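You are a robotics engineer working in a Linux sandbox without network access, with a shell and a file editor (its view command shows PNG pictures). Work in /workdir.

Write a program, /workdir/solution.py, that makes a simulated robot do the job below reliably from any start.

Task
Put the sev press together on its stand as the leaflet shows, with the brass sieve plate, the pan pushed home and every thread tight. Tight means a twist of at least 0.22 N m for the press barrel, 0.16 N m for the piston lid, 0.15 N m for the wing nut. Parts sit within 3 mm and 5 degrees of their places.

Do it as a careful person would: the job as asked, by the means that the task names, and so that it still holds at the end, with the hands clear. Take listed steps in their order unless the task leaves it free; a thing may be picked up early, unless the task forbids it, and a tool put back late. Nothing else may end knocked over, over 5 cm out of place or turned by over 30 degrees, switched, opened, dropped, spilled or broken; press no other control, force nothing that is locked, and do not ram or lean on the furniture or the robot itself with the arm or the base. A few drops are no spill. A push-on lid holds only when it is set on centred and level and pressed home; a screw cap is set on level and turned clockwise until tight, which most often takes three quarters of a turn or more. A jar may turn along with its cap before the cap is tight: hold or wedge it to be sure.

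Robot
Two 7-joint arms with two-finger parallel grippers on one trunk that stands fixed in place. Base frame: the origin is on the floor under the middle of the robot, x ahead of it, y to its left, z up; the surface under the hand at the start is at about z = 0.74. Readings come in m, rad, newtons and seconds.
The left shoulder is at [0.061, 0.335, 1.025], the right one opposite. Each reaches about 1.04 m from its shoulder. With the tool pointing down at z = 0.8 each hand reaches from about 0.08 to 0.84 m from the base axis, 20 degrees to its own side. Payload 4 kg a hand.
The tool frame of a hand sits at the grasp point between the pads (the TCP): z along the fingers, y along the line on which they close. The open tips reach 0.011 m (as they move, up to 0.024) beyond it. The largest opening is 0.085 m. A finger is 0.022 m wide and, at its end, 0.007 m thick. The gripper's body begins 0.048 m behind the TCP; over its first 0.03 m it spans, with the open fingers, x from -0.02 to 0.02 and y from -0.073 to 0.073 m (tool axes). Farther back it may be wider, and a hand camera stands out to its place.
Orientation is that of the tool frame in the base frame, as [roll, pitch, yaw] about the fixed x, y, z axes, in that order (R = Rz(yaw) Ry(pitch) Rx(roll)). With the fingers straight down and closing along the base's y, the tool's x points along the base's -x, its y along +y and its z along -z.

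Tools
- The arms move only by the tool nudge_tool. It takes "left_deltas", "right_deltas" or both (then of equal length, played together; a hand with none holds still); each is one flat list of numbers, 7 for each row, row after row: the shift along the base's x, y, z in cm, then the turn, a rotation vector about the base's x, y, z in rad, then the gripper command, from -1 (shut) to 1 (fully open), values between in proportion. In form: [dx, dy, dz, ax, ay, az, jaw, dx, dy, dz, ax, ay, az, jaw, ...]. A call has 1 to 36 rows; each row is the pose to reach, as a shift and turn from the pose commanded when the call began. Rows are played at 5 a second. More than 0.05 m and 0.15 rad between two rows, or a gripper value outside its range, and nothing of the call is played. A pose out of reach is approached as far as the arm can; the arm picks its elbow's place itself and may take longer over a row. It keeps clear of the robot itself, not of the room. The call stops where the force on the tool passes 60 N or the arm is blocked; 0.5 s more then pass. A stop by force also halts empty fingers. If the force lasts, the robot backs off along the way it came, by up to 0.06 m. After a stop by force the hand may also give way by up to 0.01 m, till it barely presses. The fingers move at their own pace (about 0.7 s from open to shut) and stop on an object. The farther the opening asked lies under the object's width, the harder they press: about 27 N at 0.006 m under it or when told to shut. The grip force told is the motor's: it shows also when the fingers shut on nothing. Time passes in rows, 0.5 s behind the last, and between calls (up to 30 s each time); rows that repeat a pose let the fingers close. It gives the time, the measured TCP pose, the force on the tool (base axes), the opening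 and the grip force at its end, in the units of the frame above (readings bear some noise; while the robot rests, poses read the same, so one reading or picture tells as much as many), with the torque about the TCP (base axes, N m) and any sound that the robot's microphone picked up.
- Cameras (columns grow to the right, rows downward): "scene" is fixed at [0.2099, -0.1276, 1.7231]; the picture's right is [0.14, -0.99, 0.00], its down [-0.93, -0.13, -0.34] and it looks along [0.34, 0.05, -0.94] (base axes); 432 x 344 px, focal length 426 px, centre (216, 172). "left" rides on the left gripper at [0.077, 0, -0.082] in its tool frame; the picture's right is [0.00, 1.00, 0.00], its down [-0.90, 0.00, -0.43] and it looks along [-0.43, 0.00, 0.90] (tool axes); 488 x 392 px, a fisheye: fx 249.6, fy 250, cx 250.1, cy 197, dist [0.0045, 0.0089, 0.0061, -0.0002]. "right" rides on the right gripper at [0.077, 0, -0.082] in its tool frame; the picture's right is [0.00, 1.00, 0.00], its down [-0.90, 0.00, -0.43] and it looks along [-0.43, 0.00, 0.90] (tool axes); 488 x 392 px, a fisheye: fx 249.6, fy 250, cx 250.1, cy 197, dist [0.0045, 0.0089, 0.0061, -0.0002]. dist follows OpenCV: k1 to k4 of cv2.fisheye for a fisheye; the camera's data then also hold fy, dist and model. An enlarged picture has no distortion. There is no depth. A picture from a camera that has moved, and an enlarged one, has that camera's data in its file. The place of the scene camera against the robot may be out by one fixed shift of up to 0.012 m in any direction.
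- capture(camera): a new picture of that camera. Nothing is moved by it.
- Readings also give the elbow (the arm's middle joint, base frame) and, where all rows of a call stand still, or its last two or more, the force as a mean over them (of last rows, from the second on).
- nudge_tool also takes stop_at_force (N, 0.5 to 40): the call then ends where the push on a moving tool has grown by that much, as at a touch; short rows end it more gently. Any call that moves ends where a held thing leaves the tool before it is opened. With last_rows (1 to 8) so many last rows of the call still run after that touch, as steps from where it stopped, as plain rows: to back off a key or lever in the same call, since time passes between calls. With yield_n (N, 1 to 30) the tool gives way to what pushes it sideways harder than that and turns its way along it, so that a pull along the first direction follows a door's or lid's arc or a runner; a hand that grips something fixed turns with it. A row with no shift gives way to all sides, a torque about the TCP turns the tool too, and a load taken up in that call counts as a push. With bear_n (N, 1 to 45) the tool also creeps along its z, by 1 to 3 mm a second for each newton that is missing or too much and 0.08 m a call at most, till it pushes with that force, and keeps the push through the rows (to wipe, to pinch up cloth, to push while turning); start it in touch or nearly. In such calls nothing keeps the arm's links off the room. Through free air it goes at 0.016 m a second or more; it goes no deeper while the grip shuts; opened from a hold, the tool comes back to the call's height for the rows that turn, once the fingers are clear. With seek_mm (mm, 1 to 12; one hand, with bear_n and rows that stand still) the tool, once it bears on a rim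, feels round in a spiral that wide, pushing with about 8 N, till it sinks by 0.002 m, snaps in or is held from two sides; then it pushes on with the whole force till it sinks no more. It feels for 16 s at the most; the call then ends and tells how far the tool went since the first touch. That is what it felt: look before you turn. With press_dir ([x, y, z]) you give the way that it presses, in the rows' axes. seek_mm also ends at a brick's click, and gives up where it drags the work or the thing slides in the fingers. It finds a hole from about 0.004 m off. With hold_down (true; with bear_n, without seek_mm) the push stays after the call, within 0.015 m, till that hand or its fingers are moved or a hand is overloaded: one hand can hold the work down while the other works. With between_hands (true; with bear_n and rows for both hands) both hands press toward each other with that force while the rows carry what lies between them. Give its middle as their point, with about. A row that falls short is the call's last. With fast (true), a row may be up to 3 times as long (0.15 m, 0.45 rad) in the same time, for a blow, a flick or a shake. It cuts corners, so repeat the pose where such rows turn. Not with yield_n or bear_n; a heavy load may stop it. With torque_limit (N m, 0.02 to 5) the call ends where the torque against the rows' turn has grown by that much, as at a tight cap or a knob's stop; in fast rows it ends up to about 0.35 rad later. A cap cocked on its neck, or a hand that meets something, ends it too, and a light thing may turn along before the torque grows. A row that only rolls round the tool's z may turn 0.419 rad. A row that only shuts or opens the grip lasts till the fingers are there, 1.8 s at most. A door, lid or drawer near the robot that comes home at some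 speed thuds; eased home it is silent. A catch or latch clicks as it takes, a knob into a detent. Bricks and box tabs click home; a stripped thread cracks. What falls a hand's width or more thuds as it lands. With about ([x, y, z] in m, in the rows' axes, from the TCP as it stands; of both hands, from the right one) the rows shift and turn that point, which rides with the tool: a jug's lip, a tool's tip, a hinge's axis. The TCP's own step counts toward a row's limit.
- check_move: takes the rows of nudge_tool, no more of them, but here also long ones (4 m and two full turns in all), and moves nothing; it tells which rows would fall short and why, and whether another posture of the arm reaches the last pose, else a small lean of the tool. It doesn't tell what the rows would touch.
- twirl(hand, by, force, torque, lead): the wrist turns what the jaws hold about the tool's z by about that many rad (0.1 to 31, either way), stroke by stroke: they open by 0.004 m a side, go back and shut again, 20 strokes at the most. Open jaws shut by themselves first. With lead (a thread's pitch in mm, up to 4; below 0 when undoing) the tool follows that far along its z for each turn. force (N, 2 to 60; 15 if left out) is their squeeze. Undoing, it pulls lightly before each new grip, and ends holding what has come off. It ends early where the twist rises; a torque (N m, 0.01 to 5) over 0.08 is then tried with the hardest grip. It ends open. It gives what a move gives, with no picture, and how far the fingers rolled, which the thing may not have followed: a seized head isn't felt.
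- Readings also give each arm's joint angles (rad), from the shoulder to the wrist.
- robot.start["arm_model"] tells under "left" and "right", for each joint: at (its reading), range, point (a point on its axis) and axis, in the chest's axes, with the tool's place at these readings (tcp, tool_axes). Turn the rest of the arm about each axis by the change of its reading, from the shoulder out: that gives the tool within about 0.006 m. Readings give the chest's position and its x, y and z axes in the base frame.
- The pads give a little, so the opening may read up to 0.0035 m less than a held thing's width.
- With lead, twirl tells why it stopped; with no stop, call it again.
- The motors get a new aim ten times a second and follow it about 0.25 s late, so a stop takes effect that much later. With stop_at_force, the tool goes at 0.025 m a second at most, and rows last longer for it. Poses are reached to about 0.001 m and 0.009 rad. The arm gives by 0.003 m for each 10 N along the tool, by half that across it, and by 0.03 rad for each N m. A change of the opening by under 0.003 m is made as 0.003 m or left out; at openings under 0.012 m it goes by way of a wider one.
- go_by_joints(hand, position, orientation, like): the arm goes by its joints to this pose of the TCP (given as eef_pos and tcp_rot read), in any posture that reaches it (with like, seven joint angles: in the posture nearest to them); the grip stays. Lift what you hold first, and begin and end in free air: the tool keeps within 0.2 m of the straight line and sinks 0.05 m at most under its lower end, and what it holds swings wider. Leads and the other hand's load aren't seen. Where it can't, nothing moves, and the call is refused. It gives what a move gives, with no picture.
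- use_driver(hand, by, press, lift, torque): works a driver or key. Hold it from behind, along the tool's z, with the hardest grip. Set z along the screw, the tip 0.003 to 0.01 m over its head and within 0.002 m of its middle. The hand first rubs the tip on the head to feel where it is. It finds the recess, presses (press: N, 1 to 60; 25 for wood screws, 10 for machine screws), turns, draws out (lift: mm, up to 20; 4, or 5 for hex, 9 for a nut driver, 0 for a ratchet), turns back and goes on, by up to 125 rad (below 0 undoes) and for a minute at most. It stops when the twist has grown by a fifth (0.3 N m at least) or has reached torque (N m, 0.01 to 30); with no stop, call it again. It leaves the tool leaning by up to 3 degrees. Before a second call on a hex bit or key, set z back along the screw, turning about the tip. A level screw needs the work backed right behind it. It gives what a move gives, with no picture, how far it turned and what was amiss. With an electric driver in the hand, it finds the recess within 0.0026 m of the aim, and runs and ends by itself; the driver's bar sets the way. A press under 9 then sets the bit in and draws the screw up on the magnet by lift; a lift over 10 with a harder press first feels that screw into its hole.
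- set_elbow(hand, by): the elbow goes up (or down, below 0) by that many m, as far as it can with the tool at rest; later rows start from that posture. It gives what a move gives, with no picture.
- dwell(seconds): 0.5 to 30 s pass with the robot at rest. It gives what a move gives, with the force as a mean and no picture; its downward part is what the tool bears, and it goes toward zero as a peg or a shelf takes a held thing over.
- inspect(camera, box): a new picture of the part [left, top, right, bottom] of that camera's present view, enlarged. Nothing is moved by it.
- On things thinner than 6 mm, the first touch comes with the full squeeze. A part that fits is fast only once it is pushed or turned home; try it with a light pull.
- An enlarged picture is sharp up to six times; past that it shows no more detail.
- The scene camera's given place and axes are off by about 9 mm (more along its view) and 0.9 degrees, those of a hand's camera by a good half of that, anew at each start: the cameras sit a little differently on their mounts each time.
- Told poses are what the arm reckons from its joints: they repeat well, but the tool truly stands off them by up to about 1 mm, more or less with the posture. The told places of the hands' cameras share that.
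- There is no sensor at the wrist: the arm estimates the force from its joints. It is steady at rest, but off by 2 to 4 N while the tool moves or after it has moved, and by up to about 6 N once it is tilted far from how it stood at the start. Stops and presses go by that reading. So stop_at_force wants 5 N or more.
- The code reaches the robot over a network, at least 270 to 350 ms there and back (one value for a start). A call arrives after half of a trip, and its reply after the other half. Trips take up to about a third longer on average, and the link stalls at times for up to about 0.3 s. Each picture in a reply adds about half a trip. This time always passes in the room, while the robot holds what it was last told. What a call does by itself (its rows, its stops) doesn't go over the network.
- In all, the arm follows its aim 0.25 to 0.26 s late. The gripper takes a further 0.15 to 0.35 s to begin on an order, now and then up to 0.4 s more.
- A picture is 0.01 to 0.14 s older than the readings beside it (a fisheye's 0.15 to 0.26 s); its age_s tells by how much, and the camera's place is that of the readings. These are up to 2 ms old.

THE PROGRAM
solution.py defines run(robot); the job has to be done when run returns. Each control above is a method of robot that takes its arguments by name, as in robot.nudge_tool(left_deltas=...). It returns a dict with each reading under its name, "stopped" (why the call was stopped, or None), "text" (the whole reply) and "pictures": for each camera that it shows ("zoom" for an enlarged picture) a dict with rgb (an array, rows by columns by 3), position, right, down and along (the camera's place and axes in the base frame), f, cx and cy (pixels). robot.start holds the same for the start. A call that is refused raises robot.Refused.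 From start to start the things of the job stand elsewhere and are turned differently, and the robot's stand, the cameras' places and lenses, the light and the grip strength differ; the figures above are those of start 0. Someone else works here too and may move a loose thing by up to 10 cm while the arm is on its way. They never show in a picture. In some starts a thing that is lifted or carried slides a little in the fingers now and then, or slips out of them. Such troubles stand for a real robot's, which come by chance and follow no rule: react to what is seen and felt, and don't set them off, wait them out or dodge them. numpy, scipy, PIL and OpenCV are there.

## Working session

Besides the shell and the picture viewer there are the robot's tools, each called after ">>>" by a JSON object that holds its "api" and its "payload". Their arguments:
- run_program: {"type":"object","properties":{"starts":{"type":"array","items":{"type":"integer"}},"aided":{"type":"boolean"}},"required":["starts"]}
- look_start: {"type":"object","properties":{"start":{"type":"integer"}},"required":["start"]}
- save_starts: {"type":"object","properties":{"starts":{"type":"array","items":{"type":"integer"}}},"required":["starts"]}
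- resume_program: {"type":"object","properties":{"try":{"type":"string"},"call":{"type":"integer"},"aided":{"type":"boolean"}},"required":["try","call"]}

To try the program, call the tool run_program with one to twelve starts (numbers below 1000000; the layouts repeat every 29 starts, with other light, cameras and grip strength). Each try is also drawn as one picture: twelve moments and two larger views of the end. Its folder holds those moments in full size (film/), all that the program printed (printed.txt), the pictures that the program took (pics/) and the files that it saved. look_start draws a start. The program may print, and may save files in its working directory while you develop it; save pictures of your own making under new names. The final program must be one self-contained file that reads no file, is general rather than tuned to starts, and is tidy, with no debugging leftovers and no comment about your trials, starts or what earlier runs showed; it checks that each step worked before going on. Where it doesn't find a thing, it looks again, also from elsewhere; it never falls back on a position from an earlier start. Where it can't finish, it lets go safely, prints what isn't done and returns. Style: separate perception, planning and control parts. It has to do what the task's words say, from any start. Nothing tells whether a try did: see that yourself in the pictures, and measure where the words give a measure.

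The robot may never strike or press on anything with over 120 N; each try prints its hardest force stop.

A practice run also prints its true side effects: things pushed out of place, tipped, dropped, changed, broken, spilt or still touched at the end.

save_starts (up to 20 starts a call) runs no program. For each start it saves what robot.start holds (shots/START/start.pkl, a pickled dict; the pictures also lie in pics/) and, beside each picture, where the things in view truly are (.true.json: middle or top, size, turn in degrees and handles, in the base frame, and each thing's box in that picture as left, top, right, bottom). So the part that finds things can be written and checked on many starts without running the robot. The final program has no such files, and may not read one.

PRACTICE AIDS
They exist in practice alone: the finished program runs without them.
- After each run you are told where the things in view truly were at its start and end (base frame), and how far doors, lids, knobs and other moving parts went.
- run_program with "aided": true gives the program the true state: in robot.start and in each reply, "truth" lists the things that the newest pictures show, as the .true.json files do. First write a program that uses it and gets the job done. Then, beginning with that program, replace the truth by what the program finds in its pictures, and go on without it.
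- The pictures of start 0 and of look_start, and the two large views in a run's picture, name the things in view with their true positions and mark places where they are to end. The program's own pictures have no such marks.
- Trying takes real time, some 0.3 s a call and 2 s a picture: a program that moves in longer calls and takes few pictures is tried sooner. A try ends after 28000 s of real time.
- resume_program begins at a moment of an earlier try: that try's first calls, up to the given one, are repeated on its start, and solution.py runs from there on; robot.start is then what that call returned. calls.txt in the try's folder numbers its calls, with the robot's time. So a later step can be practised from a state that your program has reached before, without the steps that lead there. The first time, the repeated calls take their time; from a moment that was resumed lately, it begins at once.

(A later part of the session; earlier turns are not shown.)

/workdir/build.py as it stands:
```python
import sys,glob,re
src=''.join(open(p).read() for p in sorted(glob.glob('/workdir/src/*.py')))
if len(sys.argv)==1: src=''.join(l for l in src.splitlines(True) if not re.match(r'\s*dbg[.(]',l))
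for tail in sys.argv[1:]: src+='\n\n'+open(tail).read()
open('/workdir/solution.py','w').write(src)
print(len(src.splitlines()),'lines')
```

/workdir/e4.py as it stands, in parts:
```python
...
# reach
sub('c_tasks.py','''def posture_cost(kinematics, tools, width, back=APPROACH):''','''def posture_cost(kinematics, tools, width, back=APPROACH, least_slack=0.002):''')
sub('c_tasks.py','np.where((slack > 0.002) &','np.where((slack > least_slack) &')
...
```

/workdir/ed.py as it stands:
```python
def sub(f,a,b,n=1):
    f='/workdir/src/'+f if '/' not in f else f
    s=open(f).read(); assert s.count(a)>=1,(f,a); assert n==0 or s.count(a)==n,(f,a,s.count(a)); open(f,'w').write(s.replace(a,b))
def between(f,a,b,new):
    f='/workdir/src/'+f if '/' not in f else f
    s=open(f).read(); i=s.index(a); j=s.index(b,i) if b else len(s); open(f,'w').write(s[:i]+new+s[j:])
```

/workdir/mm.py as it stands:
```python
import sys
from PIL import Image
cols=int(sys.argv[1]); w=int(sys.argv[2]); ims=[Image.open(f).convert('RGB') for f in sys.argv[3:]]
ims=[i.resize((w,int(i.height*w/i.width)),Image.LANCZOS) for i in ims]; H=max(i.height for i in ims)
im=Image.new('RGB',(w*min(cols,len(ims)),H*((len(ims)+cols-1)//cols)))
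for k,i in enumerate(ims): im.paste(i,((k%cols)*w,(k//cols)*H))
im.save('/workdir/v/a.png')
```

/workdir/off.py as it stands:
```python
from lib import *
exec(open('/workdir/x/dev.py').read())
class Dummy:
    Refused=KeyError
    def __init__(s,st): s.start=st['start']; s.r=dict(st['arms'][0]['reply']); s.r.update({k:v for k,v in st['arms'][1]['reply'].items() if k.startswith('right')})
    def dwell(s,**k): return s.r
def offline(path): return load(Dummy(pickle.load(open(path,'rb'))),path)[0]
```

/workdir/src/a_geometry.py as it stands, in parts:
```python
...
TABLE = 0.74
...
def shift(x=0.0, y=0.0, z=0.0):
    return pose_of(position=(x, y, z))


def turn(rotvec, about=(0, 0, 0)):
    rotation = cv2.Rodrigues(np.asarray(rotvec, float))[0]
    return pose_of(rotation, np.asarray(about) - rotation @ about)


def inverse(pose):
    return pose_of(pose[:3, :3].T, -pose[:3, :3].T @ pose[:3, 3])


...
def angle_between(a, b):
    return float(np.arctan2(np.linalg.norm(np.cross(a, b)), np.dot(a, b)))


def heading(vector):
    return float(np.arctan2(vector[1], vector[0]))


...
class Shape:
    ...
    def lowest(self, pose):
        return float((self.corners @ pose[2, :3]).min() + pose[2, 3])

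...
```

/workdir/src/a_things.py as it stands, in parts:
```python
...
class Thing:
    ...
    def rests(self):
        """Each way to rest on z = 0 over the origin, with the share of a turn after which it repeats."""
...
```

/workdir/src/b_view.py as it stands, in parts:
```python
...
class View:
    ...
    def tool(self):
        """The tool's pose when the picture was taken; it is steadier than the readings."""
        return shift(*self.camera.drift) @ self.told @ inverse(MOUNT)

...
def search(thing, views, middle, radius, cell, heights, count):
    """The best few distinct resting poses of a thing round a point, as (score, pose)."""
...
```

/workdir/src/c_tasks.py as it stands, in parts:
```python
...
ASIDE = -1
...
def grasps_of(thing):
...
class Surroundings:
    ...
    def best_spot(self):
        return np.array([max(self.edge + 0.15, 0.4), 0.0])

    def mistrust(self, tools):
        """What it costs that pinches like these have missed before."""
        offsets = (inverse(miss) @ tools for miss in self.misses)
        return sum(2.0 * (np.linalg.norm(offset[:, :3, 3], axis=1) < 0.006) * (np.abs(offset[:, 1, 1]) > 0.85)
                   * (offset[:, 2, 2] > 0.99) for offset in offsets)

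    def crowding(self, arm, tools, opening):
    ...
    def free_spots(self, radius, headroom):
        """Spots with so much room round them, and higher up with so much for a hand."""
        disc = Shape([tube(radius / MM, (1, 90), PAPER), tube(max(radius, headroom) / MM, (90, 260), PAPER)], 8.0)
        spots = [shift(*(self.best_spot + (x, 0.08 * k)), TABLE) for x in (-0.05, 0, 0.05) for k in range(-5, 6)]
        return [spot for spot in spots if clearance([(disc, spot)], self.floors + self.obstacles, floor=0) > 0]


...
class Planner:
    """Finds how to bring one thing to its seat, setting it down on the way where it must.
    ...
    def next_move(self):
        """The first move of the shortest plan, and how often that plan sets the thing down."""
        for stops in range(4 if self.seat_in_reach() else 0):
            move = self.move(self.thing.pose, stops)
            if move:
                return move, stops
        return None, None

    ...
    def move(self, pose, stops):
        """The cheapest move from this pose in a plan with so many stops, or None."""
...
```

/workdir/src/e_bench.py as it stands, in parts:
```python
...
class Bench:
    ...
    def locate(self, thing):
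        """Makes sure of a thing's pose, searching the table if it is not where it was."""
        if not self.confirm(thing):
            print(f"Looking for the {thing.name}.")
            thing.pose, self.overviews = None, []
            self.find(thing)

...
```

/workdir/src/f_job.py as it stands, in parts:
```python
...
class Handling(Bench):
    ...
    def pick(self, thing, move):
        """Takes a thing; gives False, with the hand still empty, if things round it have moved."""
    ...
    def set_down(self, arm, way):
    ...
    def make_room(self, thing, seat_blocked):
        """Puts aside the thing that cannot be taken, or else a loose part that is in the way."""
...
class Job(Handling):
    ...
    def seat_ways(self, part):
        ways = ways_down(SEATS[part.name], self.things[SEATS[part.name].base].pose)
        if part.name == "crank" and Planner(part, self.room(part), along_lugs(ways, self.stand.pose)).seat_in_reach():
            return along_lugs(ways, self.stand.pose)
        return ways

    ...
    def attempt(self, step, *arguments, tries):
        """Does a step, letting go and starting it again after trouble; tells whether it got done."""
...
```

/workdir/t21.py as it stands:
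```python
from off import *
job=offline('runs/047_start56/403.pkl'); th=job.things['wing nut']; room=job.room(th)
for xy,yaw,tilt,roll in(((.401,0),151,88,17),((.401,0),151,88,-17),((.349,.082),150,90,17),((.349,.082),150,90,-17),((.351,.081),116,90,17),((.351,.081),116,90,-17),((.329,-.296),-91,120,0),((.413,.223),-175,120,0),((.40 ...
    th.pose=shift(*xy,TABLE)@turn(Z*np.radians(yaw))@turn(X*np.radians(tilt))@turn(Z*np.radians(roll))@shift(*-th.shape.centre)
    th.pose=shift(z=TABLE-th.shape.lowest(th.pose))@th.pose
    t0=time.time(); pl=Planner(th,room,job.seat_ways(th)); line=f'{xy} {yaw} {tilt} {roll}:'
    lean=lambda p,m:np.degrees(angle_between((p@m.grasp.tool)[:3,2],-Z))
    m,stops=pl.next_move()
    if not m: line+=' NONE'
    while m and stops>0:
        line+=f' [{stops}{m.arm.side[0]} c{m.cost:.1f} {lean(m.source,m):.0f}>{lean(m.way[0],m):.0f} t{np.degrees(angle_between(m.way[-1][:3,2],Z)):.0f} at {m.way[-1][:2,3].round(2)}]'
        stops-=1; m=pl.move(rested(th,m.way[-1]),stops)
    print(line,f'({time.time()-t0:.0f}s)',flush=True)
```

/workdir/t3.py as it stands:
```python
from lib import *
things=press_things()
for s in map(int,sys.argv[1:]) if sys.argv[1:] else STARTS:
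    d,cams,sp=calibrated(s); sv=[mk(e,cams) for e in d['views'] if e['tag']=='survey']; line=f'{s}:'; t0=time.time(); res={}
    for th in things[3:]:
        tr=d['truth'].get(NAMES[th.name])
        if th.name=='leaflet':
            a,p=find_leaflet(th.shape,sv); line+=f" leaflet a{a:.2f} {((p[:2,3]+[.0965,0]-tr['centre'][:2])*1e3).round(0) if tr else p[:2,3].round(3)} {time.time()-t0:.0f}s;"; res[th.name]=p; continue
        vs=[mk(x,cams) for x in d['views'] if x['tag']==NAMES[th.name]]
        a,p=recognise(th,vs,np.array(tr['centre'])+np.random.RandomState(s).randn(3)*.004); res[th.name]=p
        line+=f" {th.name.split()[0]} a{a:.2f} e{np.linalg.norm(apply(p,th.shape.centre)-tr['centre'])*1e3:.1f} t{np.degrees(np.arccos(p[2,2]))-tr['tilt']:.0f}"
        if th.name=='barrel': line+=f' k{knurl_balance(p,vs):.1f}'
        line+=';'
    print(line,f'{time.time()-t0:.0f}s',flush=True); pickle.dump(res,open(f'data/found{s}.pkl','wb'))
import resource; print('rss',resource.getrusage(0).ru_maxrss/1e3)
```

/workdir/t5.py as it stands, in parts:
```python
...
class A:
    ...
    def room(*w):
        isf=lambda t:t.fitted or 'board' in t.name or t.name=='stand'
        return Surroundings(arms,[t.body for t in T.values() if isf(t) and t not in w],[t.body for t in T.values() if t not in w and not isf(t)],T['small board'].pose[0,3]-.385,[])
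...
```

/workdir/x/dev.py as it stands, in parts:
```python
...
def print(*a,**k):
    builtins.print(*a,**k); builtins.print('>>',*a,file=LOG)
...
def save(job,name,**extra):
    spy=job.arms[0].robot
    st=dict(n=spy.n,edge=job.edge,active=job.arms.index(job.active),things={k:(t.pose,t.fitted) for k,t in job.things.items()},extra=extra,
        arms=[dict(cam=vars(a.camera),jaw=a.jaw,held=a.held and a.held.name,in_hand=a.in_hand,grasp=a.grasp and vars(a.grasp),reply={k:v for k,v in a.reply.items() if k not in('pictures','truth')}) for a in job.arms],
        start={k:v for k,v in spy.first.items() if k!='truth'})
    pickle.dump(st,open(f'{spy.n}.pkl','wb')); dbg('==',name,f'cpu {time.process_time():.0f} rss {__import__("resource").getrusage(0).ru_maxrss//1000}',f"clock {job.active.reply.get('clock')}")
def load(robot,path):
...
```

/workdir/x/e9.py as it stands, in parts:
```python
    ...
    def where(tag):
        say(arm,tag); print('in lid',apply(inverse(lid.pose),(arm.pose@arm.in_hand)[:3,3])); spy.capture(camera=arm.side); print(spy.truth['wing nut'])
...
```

```bash
cd /workdir && python - <<'E'
from ed import *
sub('c_tasks.py','''        """What it costs that pinches like these have missed before."""
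        offsets = (inverse(miss) @ tools for miss in self.misses)
        return sum(2.0 * (np.linalg.norm(offset[:, :3, 3], axis=1) < 0.006) * (np.abs(offset[:, 1, 1]) > 0.85)
                   * (offset[:, 2, 2] > 0.99) for offset in offsets)
''','''        """What it costs that pinches like these have missed before: infinite after two misses."""
        offsets = (inverse(miss) @ tools for miss in self.misses)
        count = sum((np.linalg.norm(offset[:, :3, 3], axis=1) < 0.006) & (np.abs(offset[:, 1, 1]) > 0.85)
                    & (offset[:, 2, 2] > 0.99) for offset in offsets)
        return np.where(count > 1, np.inf, 2.0 * count)
''')
E
python build.py x/dev.py; (python t21.py; cat > t23.py <<'E'
from off import *
job=offline('runs/047_start34/198.pkl'); th=job.things['sieve plate']
for _ in range(4):
    m,s=Planner(th,job.room(th),job.seat_ways(th)).next_move(); T=m.source@m.grasp.tool
    print(s,round(m.cost,2),m.arm.side,np.degrees(heading(T[:,1])).round(),m.opening,m.grasp.grounded); job.misses.append(T)
job=offline('runs/047_start56/403.pkl'); th=job.things['wing nut']
th.pose=shift(.401,0,TABLE)@turn(Z*2.6)@th.rests[1][0]
m=Planner(th,job.room(th)).move(th.pose,ASIDE); print(m.way[-1][:3,3],m.cost)
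E
python t23.py) > o1.txt 2>&1 & sed 's/things\[3:\]/things[-1:]/; s/; pickle.dump.*//' t3.py > t24.py; python t24.py | tr '\n' ' '; wait; cat o1.txt
```

```text
2583 lines
0: wing a0.63 e0.8 t1; 11s 2: wing a0.47 e0.2 t-1; 7s 4: wing a0.46 e1.4 t-0; 7s 6: wing a0.60 e0.8 t2; 6s 7: wing a0.59 e0.6 t-0; 4s 8: wing a0.60 e1.7 t0; 4s 13: wing a0.53 e1.9 t-0; 4s 17: wing a0.67 e0.6 t-0; 15s 18: wing a0.61 e0.3 t0; 17s 19: wing a0.54 e0.8 t1; 5s 20: wing a0.72 e0.9 t0; 4s 21: wing a0.51 e1.2 t0; 5s 23: wing a0.53 e0.4 t0; 3s 25: wing a0.53 e1.2 t0; 4s rss 334.416 (0.401, 0) 151 88 17: [2l c1.2 2>0 t90 at [ 0.41 -0.09]] [1r c2.2 10>54 t26 at [ 0.45 -0.08]] (27s)
(0.401, 0) 151 88 -17: [2l c1.2 2>0 t90 at [ 0.41 -0.08]] [1l c1.9 1>64 t26 at [ 0.35 -0.4 ]] (12s)
(0.349, 0.082) 150 90 17: [1r c1.8 10>54 t26 at [ 0.45 -0.08]] (1s)
(0.349, 0.082) 150 90 -17: [1r c1.8 10>54 t26 at [ 0.45 -0.08]] (1s)
(0.351, 0.081) 116 90 17: [2r c1.1 0>0 t90 at [0.34 0.07]] [1r c2.1 10>54 t26 at [ 0.45 -0.08]] (43s)
(0.351, 0.081) 116 90 -17: [1l c2.0 0>64 t26 at [ 0.35 -0.4 ]] (1s)
(0.329, -0.296) -91 120 0: NONE (1s)
(0.413, 0.223) -175 120 0: NONE (2s)
(0.403, 0) 144 120 0: NONE (2s)
0 2.13 right -52.0 0.07139999999999999 True
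0 2.04 left -112.0 0.07139999999999999 True
0 2.25 left -157.0 0.07139999999999999 True
0 4.13 right -52.0 0.07139999999999999 True
[ 0.3909 -0.085   0.7476] 1.2923119835887065
```

```bash
cd /workdir && cat > x/u1.py <<'E'
def run(robot):
    job,_=load(robot,'/workdir/runs/047_start34/198.pkl')
    job.attempt(job.install,job.things['sieve plate'],tries=5)
    save(job,'end')
E
python build.py x/dev.py x/u1.py
```

```text
2589 lines
```

>>> {"api": "resume_program", "payload": {"try": "047_start34", "call": 198, "aided": true}}

```text
start 34: the program ran to its end; ended at 562 s after 32 calls; force stops 0; side effects: none; picture: runs/050_start34/film.png
truly, at the start (base frame, m): press stand middle [0.586, -0.045, 0.777], turned -102.0 degrees; catch pan middle [0.661, 0.233, 0.771], turned -92.0 degrees; lugged cup middle [0.549, 0.221, 0.762], turned -92.0 degrees; brass sieve plate middle [0.604, 0.12, 0.759], turned -92.0 degrees; crank middle [0.461, -0.341, 0.759], turned 52.0 degrees; press barrel middle [0.62, -0.191, 0.775], turned -74.0 degrees; piston lid middle [0.721, -0.308, 0.779], turned -43.0 degrees; wing nut middle [0.568, -0.314, 0.757], turned 73.0 degrees; barrel board middle [0.606, -0.28, 0.748], turned -90.0 degrees; cup and plate board middle [0.616, 0.179, 0.749], turned -92.0 degrees; steel slot plate middle [0.679, 0.117, 0.759], turned -92.0 degrees
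truly, at the end (base frame, m): press stand middle [0.586, -0.045, 0.777], turned -102.0 degrees; catch pan middle [0.603, -0.049, 0.769], turned -102.0 degrees; lugged cup middle [0.612, -0.051, 0.808], turned -102.0 degrees; brass sieve plate middle [0.613, -0.051, 0.805], turned -102.0 degrees; crank middle [0.461, -0.341, 0.759], turned 52.0 degrees; press barrel middle [0.62, -0.191, 0.775], turned -74.0 degrees; piston lid middle [0.721, -0.308, 0.779], turned -43.0 degrees; wing nut middle [0.568, -0.314, 0.757], turned 73.0 degrees; steel slot plate middle [0.679, 0.117, 0.759], turned -92.0 degrees; barrel board middle [0.606, -0.28, 0.748], turned -90.0 degrees; cup and plate board middle [0.616, 0.179, 0.749], turned -92.0 degrees; press leaflet middle [0.894, -0.048, 0.873], turned -88.0 degrees
```

```bash
cd /workdir && cut -c1-170 runs/050_start34/log.txt
```

```text
203 examine sieve plate 0.68 at[591  76 751] tilt0 yaw-13 err[0 0 0] T0,-93 d[ 0.1 -0.1 -0.1] 0.0deg
203 plan sieve plate 0 right c2.1 lean 0>0 w49 o71
207 neighbour slot plate 0.99
209 hover sieve plate 1.18 at[591  76 751] tilt0 yaw131 err[0 0 0] T0,-93 d[-0.2  0.1 -0.2] 0.0deg
213 floor [ 0.4 -0.3  1. ]
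214 grip 48.8mm 49.4mm [ 0.3 -0.3  1.5]
218 in hand sieve plate 1.10 at[549 -82 852] tilt0 yaw122 err[ 0  0 -2] T1,-102 d[-0.4 -0.2 -0.3] 0.2deg
220 base cup 1.11 0.42 at[613 -50 809] tilt0 yaw-103 err[1 1 1] T0,-102 d[ 1.2 -0.  -0.1] 0.1deg
222 descend -7.7mm [ 0.8  0.1 -0.3] stopped in row 23 (right hand): the force on the tool changed by as much as was asked; the
223 MOVED brass sieve plate [ -1.  -1. -17.] yaw -102.00 -102.00 tilt 1 0
224 == sieve plate on cpu 4 rss 198 clock 539.1
229 plate depth 1.0mm
230 == end cpu 4 rss 198 clock 561.7
```

```bash
cd /workdir && grep "== " runs/047_start34/log.txt | head -4; cat > x/u1.py <<'E'
def flip(job,deg):
    cup=job.things['cup']; room=job.room(cup); job.locate(cup)
    G=grasps_of(cup); old=[g.fits for g in G]
    for g in G: g.fits=abs(np.degrees(angle_between(g.tool[:3,2],-Z))-45)<1
    ways=[]
    for spot in room.free_spots(.08,0):
        for k in range(12):
            for s in (1,-1):
                r=turn(Z*k*np.pi/6)@turn(Y*s*np.radians(deg))@shift(*-cup.shape.centre)
                p=spot@shift(z=-cup.shape.lowest(r))@r; ways.append([shift(z=.025)@p,p])
    m=Planner(cup,room,ways).move(cup.pose,0)
    if m is None:
        for g,o in zip(G,old): g.fits=o
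        print('no move'); return False
    for g,o in zip(G,old): g.fits=o
    job.pick(cup,m); job.set_down(m.arm,m.way); return True
def run(robot):
    job,_=load(robot,'/workdir/runs/047_start34/130.pkl')
    cup=job.things['cup']
    if not flip(job,112):
        job.make_room(cup,False); flip(job,112)
    save(job,'flipped')
    job.attempt(job.install,cup,tries=5)
    save(job,'end')
E
python build.py x/dev.py x/u1.py
```

```text
87 == stock cpu 87 rss 327 clock 244.8
116 == pan on cpu 93 rss 327 clock 323.4
130 == pan cpu 94 rss 327 clock 353.5
154 == cup on cpu 101 rss 327 clock 408.2
2609 lines
```

>>> {"api": "resume_program", "payload": {"try": "047_start34", "call": 130, "aided": true}}

```text
start 34: the program ran to its end; ended at 906 s after 209 calls; force stops 0; side effects: none; picture: runs/051_start34/film.png
truly, at the start (base frame, m): press stand middle [0.586, -0.045, 0.777], turned -102.0 degrees; catch pan middle [0.661, 0.233, 0.771], turned -92.0 degrees; lugged cup middle [0.549, 0.221, 0.762], turned -92.0 degrees; brass sieve plate middle [0.604, 0.12, 0.759], turned -92.0 degrees; crank middle [0.461, -0.341, 0.759], turned 52.0 degrees; press barrel middle [0.62, -0.191, 0.775], turned -74.0 degrees; piston lid middle [0.721, -0.308, 0.779], turned -43.0 degrees; wing nut middle [0.568, -0.314, 0.757], turned 73.0 degrees; barrel board middle [0.606, -0.28, 0.748], turned -90.0 degrees; cup and plate board middle [0.616, 0.179, 0.749], turned -92.0 degrees; steel slot plate middle [0.679, 0.117, 0.759], turned -92.0 degrees
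truly, at the end (base frame, m): press stand middle [0.586, -0.045, 0.777], turned -102.0 degrees; catch pan middle [0.603, -0.049, 0.769], turned -102.0 degrees; lugged cup middle [0.375, 0.357, 0.752], turned -49.0 degrees; brass sieve plate middle [0.604, 0.12, 0.759], turned -92.0 degrees; crank middle [0.461, -0.341, 0.759], turned 52.0 degrees; press barrel middle [0.62, -0.191, 0.775], turned -74.0 degrees; piston lid middle [0.721, -0.308, 0.779], turned -43.0 degrees; wing nut middle [0.568, -0.314, 0.757], turned 73.0 degrees; cup and plate board middle [0.616, 0.179, 0.749], turned -92.0 degrees; barrel board middle [0.606, -0.28, 0.748], turned -90.0 degrees; steel slot plate middle [0.679, 0.118, 0.759], turned -92.0 degrees
Looking for the cup.
Trouble: the right arm was stopped: stopped in row 14 (right hand): the held thing left the tool; the commanded pose is now the measured one.
Looking for the cup.
Trouble: the left arm was stopped: stopped in row 4 (left hand): the held thing left the tool; the commanded pose is now the measured one.
Trouble: the left arm was stopped: stopped in row 4 (left hand): the held thing left the tool; the commanded pose is now the measured one.
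Looking for the cup.
Trouble: the left arm was stopped: stopped in row 6 (left hand): the held thing left the tool; the commanded pose is now the measured one.
Trouble: the left arm was stopped: stopped in row 6 (left hand): the held thing left the tool; the commanded pose is now the measured one.
```

```bash
cd /workdir && cut -c1-150 runs/051_start34/log.txt
```

```text
135 examine cup 0.61 at[548 222 763] tilt0 yaw88 err[-1  1  1] T0,-92 d[-0.1 -0.1  0.8] 0.1deg
139 neighbour sieve plate 0.85
141 hover cup 0.81 at[548 223 763] tilt0 yaw88 err[-1  2  1] T0,-92 d[0.5 1.6 0.6] 0.0deg
143 grip 58.0mm 58.1mm [-0.5 -1.2  2.8]
150 in hand cup 0.84 at[ 351 -400  808] tilt112 yaw-120 err[-1  0 -1] T112,60 d[0.3 0.5 0.6] 0.1deg
151 set down [-0.2 -0.1 -1.1]
152 MOVED lugged cup [ 14.  25. -30.] yaw 59.00 60.00 tilt 112 180
153 == flipped cpu 11 rss 196 clock 415.6
160 examine stand 0.52 at[585 -44 778] tilt0 yaw168 err[-1  1  1] T0,-102 d[-1.3  0.4  0.5] 0.3deg
163 examine cup 0.16 at[ 340 -398  798] tilt90 yaw1 err[-25 -22  46] T180,60 d[-9.7  2.6 46.1] 107.5deg
>> Looking for the cup.
180 examine cup 0.45 at[ 365 -375  751] tilt180 yaw60 err[ 0  1 -1] T180,60
182 examine cup 0.14 at[ 367 -336  789] tilt90 yaw-122 err[ 2 40 37] T180,60
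185 examine cup 0.19 at[ 706 -289  765] tilt94 yaw-131 err[341  87  13] T180,60
188 examine cup 0.21 at[ 364 -382  761] tilt134 yaw-122 err[-1 -6  9] T180,60
190 examine cup 71.3mm at[ 389 -309  766] tilt90 yaw78 err[24 67 14] T180,60
190 plan cup 1 right c1.0 lean 45>69 w58 o80
196 neighbour crank 0.91
198 hover cup 0.62 at[ 366 -375  752] tilt180 yaw-120 err[1 1 0] T180,60 d[ 0.2  0.5 -0.4] 0.1deg
200 grip 58.0mm 58.1mm [ 0.9 -1.5  0.6]
>> Trouble: the right arm was stopped: stopped in row 14 (right hand): the held thing left the tool; the commanded pose is now the measured one.
202 == trouble cpu 37 rss 296 clock 549.9
203 MOVED lugged cup [ 4. -1. -7.] yaw 8.00 3.00 tilt 171 180
208 examine stand 0.47 at[586 -44 776] tilt0 yaw168 err[ 0  1 -1] T0,-102 d[ 1.2  0.1 -0.9] 0.1deg
211 examine cup 52.8mm at[382 -75 779] tilt90 yaw49 err[ 117 -157   27] T180,3 d[  4.6 -17.4   3.7] 138.5deg
>> Looking for the cup.
229 examine cup 0.56 at[264  83 753] tilt180 yaw3 err[-1  1  1] T180,3
229 plan cup 1 right c1.0 lean 45>69 w58 o80
237 hover cup 0.65 at[265  82 752] tilt180 yaw-177 err[0 0 0] T180,3 d[ 1.2 -0.7 -0.3] 0.0deg
239 grip 58.0mm 58.1mm [-0.6 -1.9  0.8]
246 in hand cup 0.95 at[399 402 805] tilt64 yaw121 err[-1  2  0] T66,-59 d[-0.7  1.6 -0.5] 2.4deg
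247 set down [0.6 0.3 0.3]
248 MOVED lugged cup [  7. -13. -28.] yaw -60.00 -60.00 tilt 68 0
255 examine cup 0.51 at[407 386 753] tilt0 yaw120 err[-1  0  1] T0,-60 d[  6.7 -14.1   1.2] 0.1deg
255 plan cup 0 left c0.5 lean 15>15 w58 o80
261 hover cup 1.11 at[407 387 752] tilt0 yaw120 err[-1  1  0] T0,-60 d[-0.1  0.8  0.4] 0.1deg
263 grip 58.0mm 58.1mm [ 1.7 -1.5  0.9]
>> Trouble: the left arm was stopped: stopped in row 4 (left hand): the held thing left the tool; the commanded pose is now the measured one.
265 == trouble cpu 61 rss 312 clock 712.5
270 examine stand 0.51 at[585 -44 778] tilt0 yaw167 err[-1  1  1] T0,-102 d[-1.2 -0.   0.6] 0.3deg
274 examine cup 0.49 at[387 375 754] tilt0 yaw152 err[-1  0  2] T0,-28 d[-31.6  18.4  -4.7] 21.1deg
274 plan cup 0 left c0.4 lean 15>15 w58 o80
280 hover cup 1.11 at[387 375 752] tilt0 yaw152 err[-1  0  0] T0,-28 d[-0.4  0.3  0.3] 0.2deg
282 grip 58.0mm 58.1mm [0.6 0.4 0.2]
>> Trouble: the left arm was stopped: stopped in row 4 (left hand): the held thing left the tool; the commanded pose is now the measured one.
284 == trouble cpu 69 rss 318 clock 760.0
289 examine stand 0.51 at[585 -44 778] tilt0 yaw168 err[-1  1  1] T0,-102 d[ 0.2 -0.2  0.8] 0.2deg
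291 examine cup 0.28 at[371 348 756] tilt180 yaw17 err[ 8 -2  4] T0,-47 d[-18.5 -20.   -1.4] 182.5deg
>> Looking for the cup.
308 examine cup 0.49 at[362 350 753] tilt0 yaw133 err[-1  0  1] T0,-47
308 plan cup 0 left c0.6 lean 15>15 w58 o80
315 hover cup 1.11 at[362 350 752] tilt0 yaw133 err[-1  0  0] T0,-47 d[0.2 0.7 0.4] 0.1deg
317 grip 58.0mm 58.1mm [-0.6 -0.6 -0.2]
>> Trouble: the left arm was stopped: stopped in row 6 (left hand): the held thing left the tool; the commanded pose is now the measured one.
318 == trouble cpu 86 rss 318 clock 851.0
324 examine stand 0.52 at[585 -44 778] tilt0 yaw167 err[-1  1  1] T0,-102 d[0.  0.  0.5] 0.3deg
328 examine cup 0.56 at[370 356 753] tilt0 yaw132 err[-1  1  1] T0,-48 d[ 8.2  5.  -3.7] 1.7deg
328 plan cup 0 left c0.5 lean 15>15 w58 o80
335 hover cup 1.12 at[370 356 752] tilt0 yaw132 err[-1  1  0] T0,-48 d[-0.3  0.5  0.3] 0.1deg
337 grip 58.0mm 58.1mm [ 0.1 -1.3  0.3]
>> Trouble: the left arm was stopped: stopped in row 6 (left hand): the held thing left the tool; the commanded pose is now the measured one.
338 == trouble cpu 96 rss 318 clock 903.4
339 == end cpu 96 rss 318 clock 905.5
```

```bash
cd /workdir && cat > st3.py <<'E'
import re,glob,collections
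C=collections.Counter(); N=collections.Counter()
for f in sorted(glob.glob('runs/04[2-9]_*/log.txt')+glob.glob('runs/0[5-9]*/log.txt')):
    L=open(f).read().splitlines(); out=''
    G=[i for i,l in enumerate(L) if re.match(r'\d+ grip ',l)]
    for i,j in zip(G,G[1:]+[len(L)]):
        name=re.search(r'hover (.*?) [\d.]+',[x for x in L[:i] if ' hover ' in x][-1])[1]
        s=next((k for k in range(i,j) if L[k].startswith('>>') and ('held thing left' in L[k] or 'slipped out' in L[k])),None)
        out+=' '+name.split()[-1][:2]; N[name]+=1
        if s:
            n=int(next(x for x in L[s:] if '== trouble' in x).split()[0])-int(L[i].split()[0]); r=re.search(r'row (\d+)',L[s]); out+=f'!{n}.{r and r[1]}'; C[name]+=1
    if '!' in out: print(f.split('/')[1],out)
print({k:(C[k],N[k]) for k in N})
E
python st3.py
```

```text
042_start10  pa pa!35.14 pa pa pa pa!2.10
042_start2  pa!2.1 pa cu pl ba ba li li!1.6 li li li!2.5 li li li cr cr cr cr nu nu
042_start6  pa cu pl ba ba li cr nu nu nu!2.18 nu nu nu
042_start7  ba pa cu pl ba ba li li li cr cr!2.11 cr cr nu nu nu
043_start10  pa cu pl ba ba li!1.6 li li cr nu nu!2.4 nu nu
043_start13  pa cu pl ba!2.4 ba li li cr!2.11 cr nu!2.14 nu!3.15 nu nu
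043_start15  pa cu pl ba ba li li cr nu!1.6 nu nu nu
044_start20  pa cu pl!1.5 pl ba ba ba li li cr cr!2.3 cr cr cr nu nu nu
044_start22  pa cu pl ba ba!2.4 ba li li li!2.15 li!1.6 li cr cr!2.6 cr cr cr!2.10 cr cr!2.11 cr cr!2.17 cr!2.4
044_start24  pa!2.7 pa cu!2.5 cu!2.12 cu pl ba ba li li cr nu!2.13 nu
047_start22  pa!2.5 pa cu pl ba ba li li li cr nu nu
047_start34  pa cu pl!2.6
047_start56  pa cu pl ba ba li li cr nu nu nu nu nu!6.6 nu nu nu!5.4 nu!2.16 nu nu nu!2.5 nu nu nu
047_start57  pa cu pl ba ba li li!2.4 li cr nu nu nu
051_start34  cu cu!2.14 cu cu!2.4 cu!2.4 cu!1.6 cu!1.6
{'pan': (5, 40), 'cup': (7, 39), 'sieve plate': (2, 32), 'barrel': (2, 77), 'lid': (6, 78), 'crank': (8, 53), 'wing nut': (10, 87)}
```

```bash
cd /workdir && python mm.py 3 400 runs/051_start34/v198_hover0.jpg runs/051_start34/v229_examine0.jpg runs/051_start34/v229_examine1.jpg
```

```text
(no output)
```

View /workdir/v/a.png

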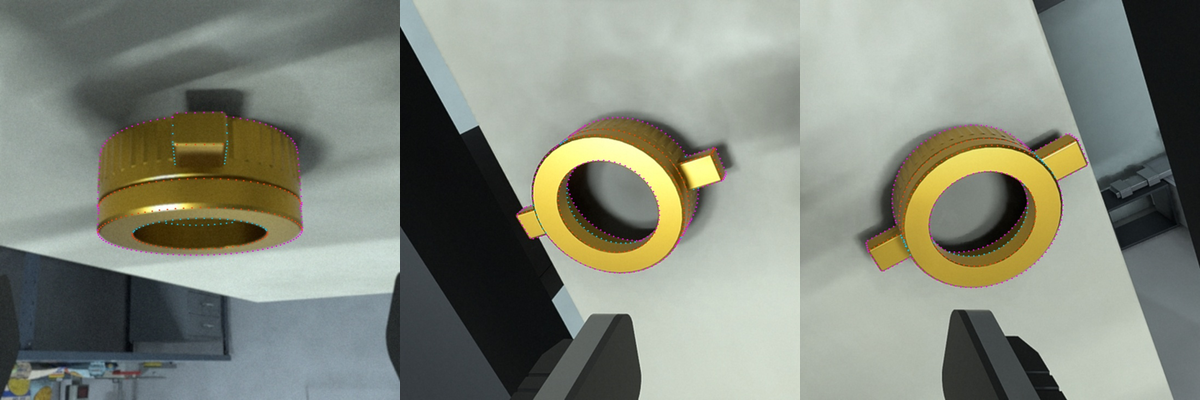

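```bash
cd /workdir && python - <<'E'
from ed import *
sub('c_tasks.py','max(self.edge + 0.15, 0.4)','max(self.edge + 0.18, 0.4)')
E
python build.py x/dev.py; python t5.py 7 8 13 17 18 21 25 2>&1 | cut -c1-420
```

```text
2583 lines
7 shift [-41. -13.   0.] drag True slack 8 push True | pan: NONE seat0 STUCK | cup: [0l c0.4 15>15 w58] | plate: [0r c0.3 12>12 w49] | barrel: [1r c0.3 45>45 w50] [0r c0.1 0>0 w50] | lid: [2r c0.2 0>0 w59] [1l c0.6 45>45 w59] [0r c0.3 0>0 w59] | crank: [0r c0.4 5>15 w20] | nut: [1r c1.9 10>54 w35] [0r c0.5 15>15 w36]
8 shift [0. 0. 0.] slack 33 push True | pan: [0l c0.5 0>0 w3] | cup: [0r c0.4 1>15 w58] | plate: [0r c0.3 12>12 w49] | barrel: [1r c2.7 38>65 w50] [0r c0.1 0>0 w50] | lid: [1r c0.5 45>45 w59] [0r c0.2 0>0 w59] | crank: [0r c0.3 0>0 w20] | nut: [1r c1.7 10>54 w35] [0l c0.5 15>15 w36]
/workdir/t5.py:35: RuntimeWarning: invalid value encountered in arccos
  lean=lambda p:np.degrees(np.arccos(-(p@m.grasp.tool)[2,2]))
13 shift [-18.   0.   0.] drag True slack 24 push True | pan: [0l c0.5 0>0 w3] | cup: [0l c0.2 0>0 w58] | plate: [0l c0.2 0>0 w49] | barrel: [0r c0.2 0>0 w50] | lid: [1l c0.4 55>35 w59] [0l c0.2 0>0 w59] | crank: [1r c0.6 35>35 w17] [0l c0.4 0>0 w20] | nut: NONE seat1 [-1l c1.3 nan>nan w37 9s] [1l c1.8 1>64 w35] [0l c0.3 0>0 w36]
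17 shift [-26.   0.   0.] drag True slack 14 push True | pan: [0l c1.2 15>23 w3] | cup: [0l c0.2 0>0 w58] | plate: [0l c0.3 12>12 w49] | barrel: [2r c0.3 25>25 w50] [1r c0.5 47>45 w50] [0l c0.1 0>0 w50] | lid: [1r c0.8 47>45 w59] [0l c0.2 0>0 w59] | crank: [0r c1.6 15>15 w20] | nut: [1r c1.2 8>54 w35] [0r c1.0 15>15 w36]
18 shift [-18.   0.   0.] drag True slack 20 push True | pan: [0l c0.8 0>35 w3] | cup: [0l c0.3 0>0 w58] | plate: [0r c0.3 12>12 w49] | barrel: [1r c0.3 45>45 w50] [0r c0.1 0>0 w50] | lid: [2r c0.2 0>0 w59] [1l c0.6 45>45 w59] [0r c0.3 0>0 w59] | crank: [0l c1.1 26>15 w20] | nut: [1r c1.6 10>54 w35] [0l c0.5 15>15 w36]
21 shift [-43.  -6.   0.] drag True slack 5 push True | pan: NONE seat0 STUCK | cup: [0r c0.5 17>0 w58] | plate: [0l c0.3 12>12 w49] | barrel: [1r c1.2 29>65 w50] [0r c0.1 0>0 w50] | lid: [1r c0.7 47>45 w59] [0r c0.3 0>0 w59] | crank: [0r c0.6 15>15 w20] | nut: [2r c1.1 0>0 w35 13s] [1l c1.9 10>54 w35] [0l c0.5 15>15 w36]
25 shift [-43.   0.   0.] drag True slack 9 push True | pan: [0l c0.9 15>15 w3] | cup: [0l c0.4 15>15 w58] | plate: [0l c0.3 12>12 w49] | barrel: [1r c0.6 38>55 w50] [0r c0.1 0>0 w50] | lid: [1r c0.9 52>45 w59] [0r c0.3 0>0 w59] | crank: [0r c0.8 14>0 w20] | nut: [1r c1.6 10>54 w35] [0r c0.5 15>15 w36]
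```

>>> {"api": "run_program", "payload": {"starts": [58,66,61,63,86,85,50,36], "aided": true}}

```text
start 58: the program ran to its end; ended at 1835 s after 610 calls; force stops 0; side effects: none; picture: runs/052_start58/film.png
truly, at the start (base frame, m): press stand middle [0.583, -0.036, 0.777], turned -85.0 degrees; catch pan middle [0.666, 0.234, 0.771], turned -95.0 degrees; lugged cup middle [0.514, 0.175, 0.762], turned -169.0 degrees; brass sieve plate middle [0.604, 0.124, 0.759], turned -95.0 degrees; crank middle [0.507, -0.416, 0.759], turned -22.0 degrees; press barrel middle [0.593, -0.175, 0.775], turned 136.0 degrees; piston lid middle [0.672, -0.327, 0.779], turned -161.0 degrees; wing nut middle [0.605, -0.317, 0.757], turned -98.0 degrees; barrel board middle [0.602, -0.274, 0.748], turned -87.0 degrees; cup and plate board middle [0.619, 0.183, 0.749], turned -95.0 degrees; steel slot plate middle [0.678, 0.117, 0.759], turned -95.0 degrees
truly, at the end (base frame, m): press stand middle [0.583, -0.036, 0.777], turned -85.0 degrees; catch pan middle [0.6, -0.032, 0.769], turned -85.0 degrees; lugged cup middle [0.61, -0.032, 0.808], turned -85.0 degrees; crank middle [0.627, -0.007, 0.941], turned 56.0 degrees; press barrel middle [0.61, -0.032, 0.844], turned -68.0 degrees; piston lid middle [0.61, -0.032, 0.904], turned 56.0 degrees; wing nut middle [0.61, -0.032, 0.944], turned 64.0 degrees; barrel board middle [0.602, -0.274, 0.748], turned -87.0 degrees; cup and plate board middle [0.619, 0.183, 0.749], turned -95.0 degrees
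The press is assembled.

start 66: the program ran to its end; ended at 1781 s after 597 calls; force stops 0; side effects: none; picture: runs/052_start66/film.png
truly, at the start (base frame, m): press stand middle [0.612, -0.074, 0.777], turned -76.0 degrees; catch pan middle [0.709, 0.225, 0.771], turned -90.0 degrees; lugged cup middle [0.556, 0.07, 0.759], turned -23.0 degrees; brass sieve plate middle [0.656, 0.11, 0.759], turned -90.0 degrees; crank middle [0.598, -0.271, 0.776], turned 151.0 degrees; press barrel middle [0.706, -0.224, 0.775], turned 108.0 degrees; piston lid middle [0.689, -0.322, 0.779], turned 95.0 degrees; wing nut middle [0.654, -0.429, 0.747], turned 146.0 degrees; cup and plate board middle [0.666, 0.17, 0.749], turned -90.0 degrees; steel slot plate middle [0.731, 0.11, 0.759], turned -90.0 degrees; barrel board middle [0.652, -0.289, 0.748], turned -93.0 degrees
truly, at the end (base frame, m): press stand middle [0.612, -0.074, 0.777], turned -76.0 degrees; catch pan middle [0.629, -0.069, 0.769], turned -76.0 degrees; lugged cup middle [0.639, -0.068, 0.808], turned 103.0 degrees; crank middle [0.628, -0.096, 0.941], turned -113.0 degrees; press barrel middle [0.639, -0.068, 0.844], turned 50.0 degrees; piston lid middle [0.639, -0.068, 0.904], turned 158.0 degrees; wing nut middle [0.639, -0.068, 0.944], turned 38.0 degrees; barrel board middle [0.652, -0.289, 0.748], turned -93.0 degrees
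Looking for the lid.
Looking for the lid.
The press is assembled.

start 61: the program ran to its end; ended at 1732 s after 555 calls; force stops 0; side effects: none; picture: runs/052_start61/film.png
truly, at the start (base frame, m): press stand middle [0.642, 0.105, 0.777], turned -13.0 degrees; catch pan middle [0.759, 0.375, 0.771], turned -90.0 degrees; lugged cup middle [0.61, 0.3, 0.762], turned 62.0 degrees; brass sieve plate middle [0.706, 0.26, 0.759], turned -90.0 degrees; crank middle [0.651, -0.263, 0.764], turned -90.0 degrees; press barrel middle [0.76, -0.046, 0.775], turned -133.0 degrees; piston lid middle [0.725, -0.177, 0.779], turned -127.0 degrees; wing nut middle [0.613, -0.269, 0.747], turned -54.0 degrees; barrel board middle [0.706, -0.13, 0.748], turned -90.0 degrees
truly, at the end (base frame, m): press stand middle [0.642, 0.105, 0.777], turned -13.0 degrees; catch pan middle [0.646, 0.122, 0.769], turned -13.0 degrees; lugged cup middle [0.648, 0.132, 0.808], turned -14.0 degrees; crank middle [0.618, 0.136, 0.941], turned 172.0 degrees; press barrel middle [0.648, 0.132, 0.844], turned -98.0 degrees; piston lid middle [0.648, 0.132, 0.904], turned -97.0 degrees; wing nut middle [0.648, 0.132, 0.944], turned -160.0 degrees; cup and plate board middle [0.716, 0.32, 0.749], turned -90.0 degrees
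Looking for the lid.
The press is assembled.

start 63: the program ran to its end; ended at 2019 s after 734 calls; force stops 0; side effects: none; picture: runs/052_start63/film.png
truly, at the start (base frame, m): press stand middle [0.586, -0.045, 0.777], turned -102.0 degrees; catch pan middle [0.661, 0.233, 0.771], turned -92.0 degrees; lugged cup middle [0.549, 0.221, 0.762], turned -92.0 degrees; brass sieve plate middle [0.604, 0.12, 0.759], turned -92.0 degrees; crank middle [0.461, -0.341, 0.759], turned 52.0 degrees; press barrel middle [0.62, -0.191, 0.775], turned -74.0 degrees; piston lid middle [0.721, -0.308, 0.779], turned -43.0 degrees; wing nut middle [0.568, -0.314, 0.757], turned 73.0 degrees; cup and plate board middle [0.616, 0.179, 0.749], turned -92.0 degrees; steel slot plate middle [0.679, 0.117, 0.759], turned -92.0 degrees; barrel board middle [0.606, -0.28, 0.748], turned -90.0 degrees; press leaflet middle [0.894, -0.048, 0.873], turned -88.0 degrees
truly, at the end (base frame, m): press stand middle [0.586, -0.045, 0.777], turned -102.0 degrees; catch pan middle [0.603, -0.05, 0.769], turned -103.0 degrees; lugged cup middle [0.613, -0.052, 0.808], turned -103.0 degrees; crank middle [0.601, -0.024, 0.941], turned 112.0 degrees; press barrel middle [0.613, -0.052, 0.844], turned 81.0 degrees; piston lid middle [0.613, -0.052, 0.904], turned 114.0 degrees; wing nut middle [0.613, -0.052, 0.944], turned 41.0 degrees; barrel board middle [0.606, -0.28, 0.748], turned -90.0 degrees; cup and plate board middle [0.616, 0.179, 0.749], turned -92.0 degrees
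Looking for the lid.
Looking for the lid.
Trouble: the right arm was stopped: stopped in row 9 (right hand): the held thing left the tool; the commanded pose is now the measured one.
Looking for the wing nut.
Trouble: the wing nut does not sit on its seat.
Looking for the wing nut.
Trouble: the wing nut was not found.
The press is assembled.

start 86: the program ran to its end; ended at 1784 s after 612 calls; force stops 0; side effects: none; picture: runs/052_start86/film.png
truly, at the start (base frame, m): press stand middle [0.652, 0.09, 0.777], turned -90.0 degrees; catch pan middle [0.718, 0.366, 0.771], turned -94.0 degrees; lugged cup middle [0.567, 0.23, 0.762], turned -97.0 degrees; brass sieve plate middle [0.658, 0.255, 0.759], turned -94.0 degrees; crank middle [0.652, -0.094, 0.769], turned 4.0 degrees; press barrel middle [0.658, -0.034, 0.775], turned -157.0 degrees; piston lid middle [0.655, -0.258, 0.77], turned -139.0 degrees; wing nut middle [0.592, -0.169, 0.757], turned -91.0 degrees; barrel board middle [0.656, -0.13, 0.748], turned -90.0 degrees; cup and plate board middle [0.672, 0.314, 0.749], turned -94.0 degrees; steel slot plate middle [0.733, 0.25, 0.759], turned -94.0 degrees
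truly, at the end (base frame, m): press stand middle [0.65, 0.094, 0.777], turned -95.0 degrees; catch pan middle [0.668, 0.093, 0.769], turned -95.0 degrees; lugged cup middle [0.678, 0.091, 0.808], turned -96.0 degrees; crank middle [0.685, 0.062, 0.941], turned -76.0 degrees; press barrel middle [0.678, 0.091, 0.844], turned -73.0 degrees; piston lid middle [0.678, 0.091, 0.904], turned -165.0 degrees; wing nut middle [0.678, 0.091, 0.944], turned 82.0 degrees; cup and plate board middle [0.672, 0.314, 0.749], turned -94.0 degrees
Trouble: the stand is not where it was.
Putting the wing nut aside.
The press is assembled.

start 85: the program ran to its end; ended at 1748 s after 596 calls; force stops 0; side effects: none; picture: runs/052_start85/film.png
truly, at the start (base frame, m): press stand middle [0.626, 0.093, 0.777], turned 104.0 degrees; catch pan middle [0.663, 0.364, 0.771], turned -90.0 degrees; lugged cup middle [0.523, 0.335, 0.762], turned -93.0 degrees; brass sieve plate middle [0.61, 0.249, 0.759], turned -90.0 degrees; crank middle [0.468, -0.128, 0.759], turned 75.0 degrees; press barrel middle [0.667, -0.071, 0.775], turned -119.0 degrees; piston lid middle [0.703, -0.213, 0.769], turned 101.0 degrees; wing nut middle [0.557, -0.284, 0.747], turned 137.0 degrees; cup and plate board middle [0.62, 0.309, 0.749], turned -90.0 degrees; steel slot plate middle [0.685, 0.249, 0.759], turned -90.0 degrees; barrel board middle [0.606, -0.13, 0.748], turned -90.0 degrees
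truly, at the end (base frame, m): press stand middle [0.69, 0.079, 0.777], turned 105.0 degrees; catch pan middle [0.673, 0.074, 0.769], turned 105.0 degrees; lugged cup middle [0.664, 0.072, 0.808], turned 104.0 degrees; crank middle [0.657, 0.101, 0.941], turned 102.0 degrees; press barrel middle [0.664, 0.072, 0.844], turned -87.0 degrees; piston lid middle [0.664, 0.072, 0.904], turned -77.0 degrees; wing nut middle [0.664, 0.072, 0.944], turned 81.0 degrees; cup and plate board middle [0.62, 0.309, 0.749], turned -90.0 degrees; steel slot plate middle [0.685, 0.249, 0.759], turned -90.0 degrees; barrel board middle [0.606, -0.13, 0.748], turned -90.0 degrees
Looking for the stand.
The press is assembled.

start 50: the program ran to its end; ended at 3138 s after 1148 calls; force stops 0; side effects: none; picture: runs/052_start50/film.png
truly, at the start (base frame, m): press stand middle [0.712, -0.082, 0.777], turned 1.0 degrees; catch pan middle [0.759, 0.225, 0.771], turned -90.0 degrees; lugged cup middle [0.605, 0.073, 0.76], turned 123.0 degrees; brass sieve plate middle [0.706, 0.11, 0.759], turned -90.0 degrees; crank middle [0.718, -0.352, 0.769], turned -84.0 degrees; press barrel middle [0.724, -0.212, 0.775], turned -121.0 degrees; piston lid middle [0.796, -0.304, 0.779], turned -94.0 degrees; wing nut middle [0.637, -0.421, 0.747], turned -103.0 degrees; barrel board middle [0.706, -0.28, 0.748], turned -90.0 degrees; cup and plate board middle [0.716, 0.17, 0.749], turned -90.0 degrees; steel slot plate middle [0.781, 0.11, 0.759], turned -90.0 degrees
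truly, at the end (base frame, m): press stand middle [0.669, -0.09, 0.777], turned 1.0 degrees; catch pan middle [0.667, -0.073, 0.769], turned 1.0 degrees; lugged cup middle [0.667, -0.063, 0.808], turned 1.0 degrees; crank middle [0.691, -0.081, 0.941], turned -37.0 degrees; press barrel middle [0.667, -0.063, 0.844], turned 62.0 degrees; piston lid middle [0.667, -0.063, 0.904], turned -126.0 degrees; wing nut middle [0.667, -0.063, 0.944], turned 176.0 degrees; barrel board middle [0.706, -0.28, 0.748], turned -90.0 degrees
Putting the barrel aside.
Trouble: the right arm was stopped: stopped in row 4 (right hand): the held thing left the tool; the commanded pose is now the measured one.
Looking for the lid.
Trouble: the right arm was stopped: stopped in row 6 (right hand): the held thing left the tool; the commanded pose is now the measured one.
Trouble: the right arm was stopped: stopped in row 13 (right hand): the held thing left the tool; the commanded pose is now the measured one.
Looking for the crank.
Trouble: the crank was not found.
Looking for the crank.
Trouble: the left arm was stopped: stopped in row 12 (left hand): the held thing left the tool; the commanded pose is now the measured one.
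Looking for the crank.
Trouble: the right arm was stopped: stopped in row 18 (right hand): the held thing left the tool; the commanded pose is now the measured one.
Looking for the crank.
Trouble: the right arm was stopped: stopped in row 6 (right hand): the held thing left the tool; the commanded pose is now the measured one.
Trouble: the right arm was stopped: stopped in row 20 (right hand): the held thing left the tool; the commanded pose is now the measured one.
Looking for the crank.
Trouble: the right arm was stopped: stopped in row 2 (right hand): the held thing left the tool; the commanded pose is now the measured one.
Looking for the crank.
Trouble: the right arm was stopped: stopped in row 15 (right hand): the held thing left the tool; the commanded pose is now the measured one.
The press is assembled.

start 36: the program ran to its end; ended at 1807 s after 606 calls; force stops 0; side effects: none; picture: runs/052_start36/film.png
truly, at the start (base frame, m): press stand middle [0.697, -0.065, 0.777], turned -14.0 degrees; catch pan middle [0.719, 0.216, 0.771], turned -121.0 degrees; lugged cup middle [0.597, 0.219, 0.762], turned -93.0 degrees; brass sieve plate middle [0.65, 0.116, 0.759], turned -93.0 degrees; crank middle [0.555, -0.263, 0.77], turned -164.0 degrees; press barrel middle [0.662, -0.209, 0.775], turned -149.0 degrees; piston lid middle [0.744, -0.326, 0.779], turned -7.0 degrees; wing nut middle [0.63, -0.361, 0.757], turned -73.0 degrees; cup and plate board middle [0.663, 0.175, 0.749], turned -93.0 degrees; steel slot plate middle [0.725, 0.112, 0.759], turned -93.0 degrees; barrel board middle [0.656, -0.28, 0.748], turned -90.0 degrees
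truly, at the end (base frame, m): press stand middle [0.655, -0.081, 0.777], turned -16.0 degrees; catch pan middle [0.66, -0.064, 0.769], turned -16.0 degrees; lugged cup middle [0.663, -0.055, 0.808], turned -17.0 degrees; crank middle [0.689, -0.069, 0.941], turned -30.0 degrees; press barrel middle [0.663, -0.055, 0.844], turned 60.0 degrees; piston lid middle [0.663, -0.055, 0.904], turned 151.0 degrees; wing nut middle [0.663, -0.055, 0.944], turned 59.0 degrees; barrel board middle [0.656, -0.28, 0.748], turned -90.0 degrees; cup and plate board middle [0.663, 0.175, 0.749], turned -93.0 degrees
Putting the barrel aside.
The press is assembled.
```

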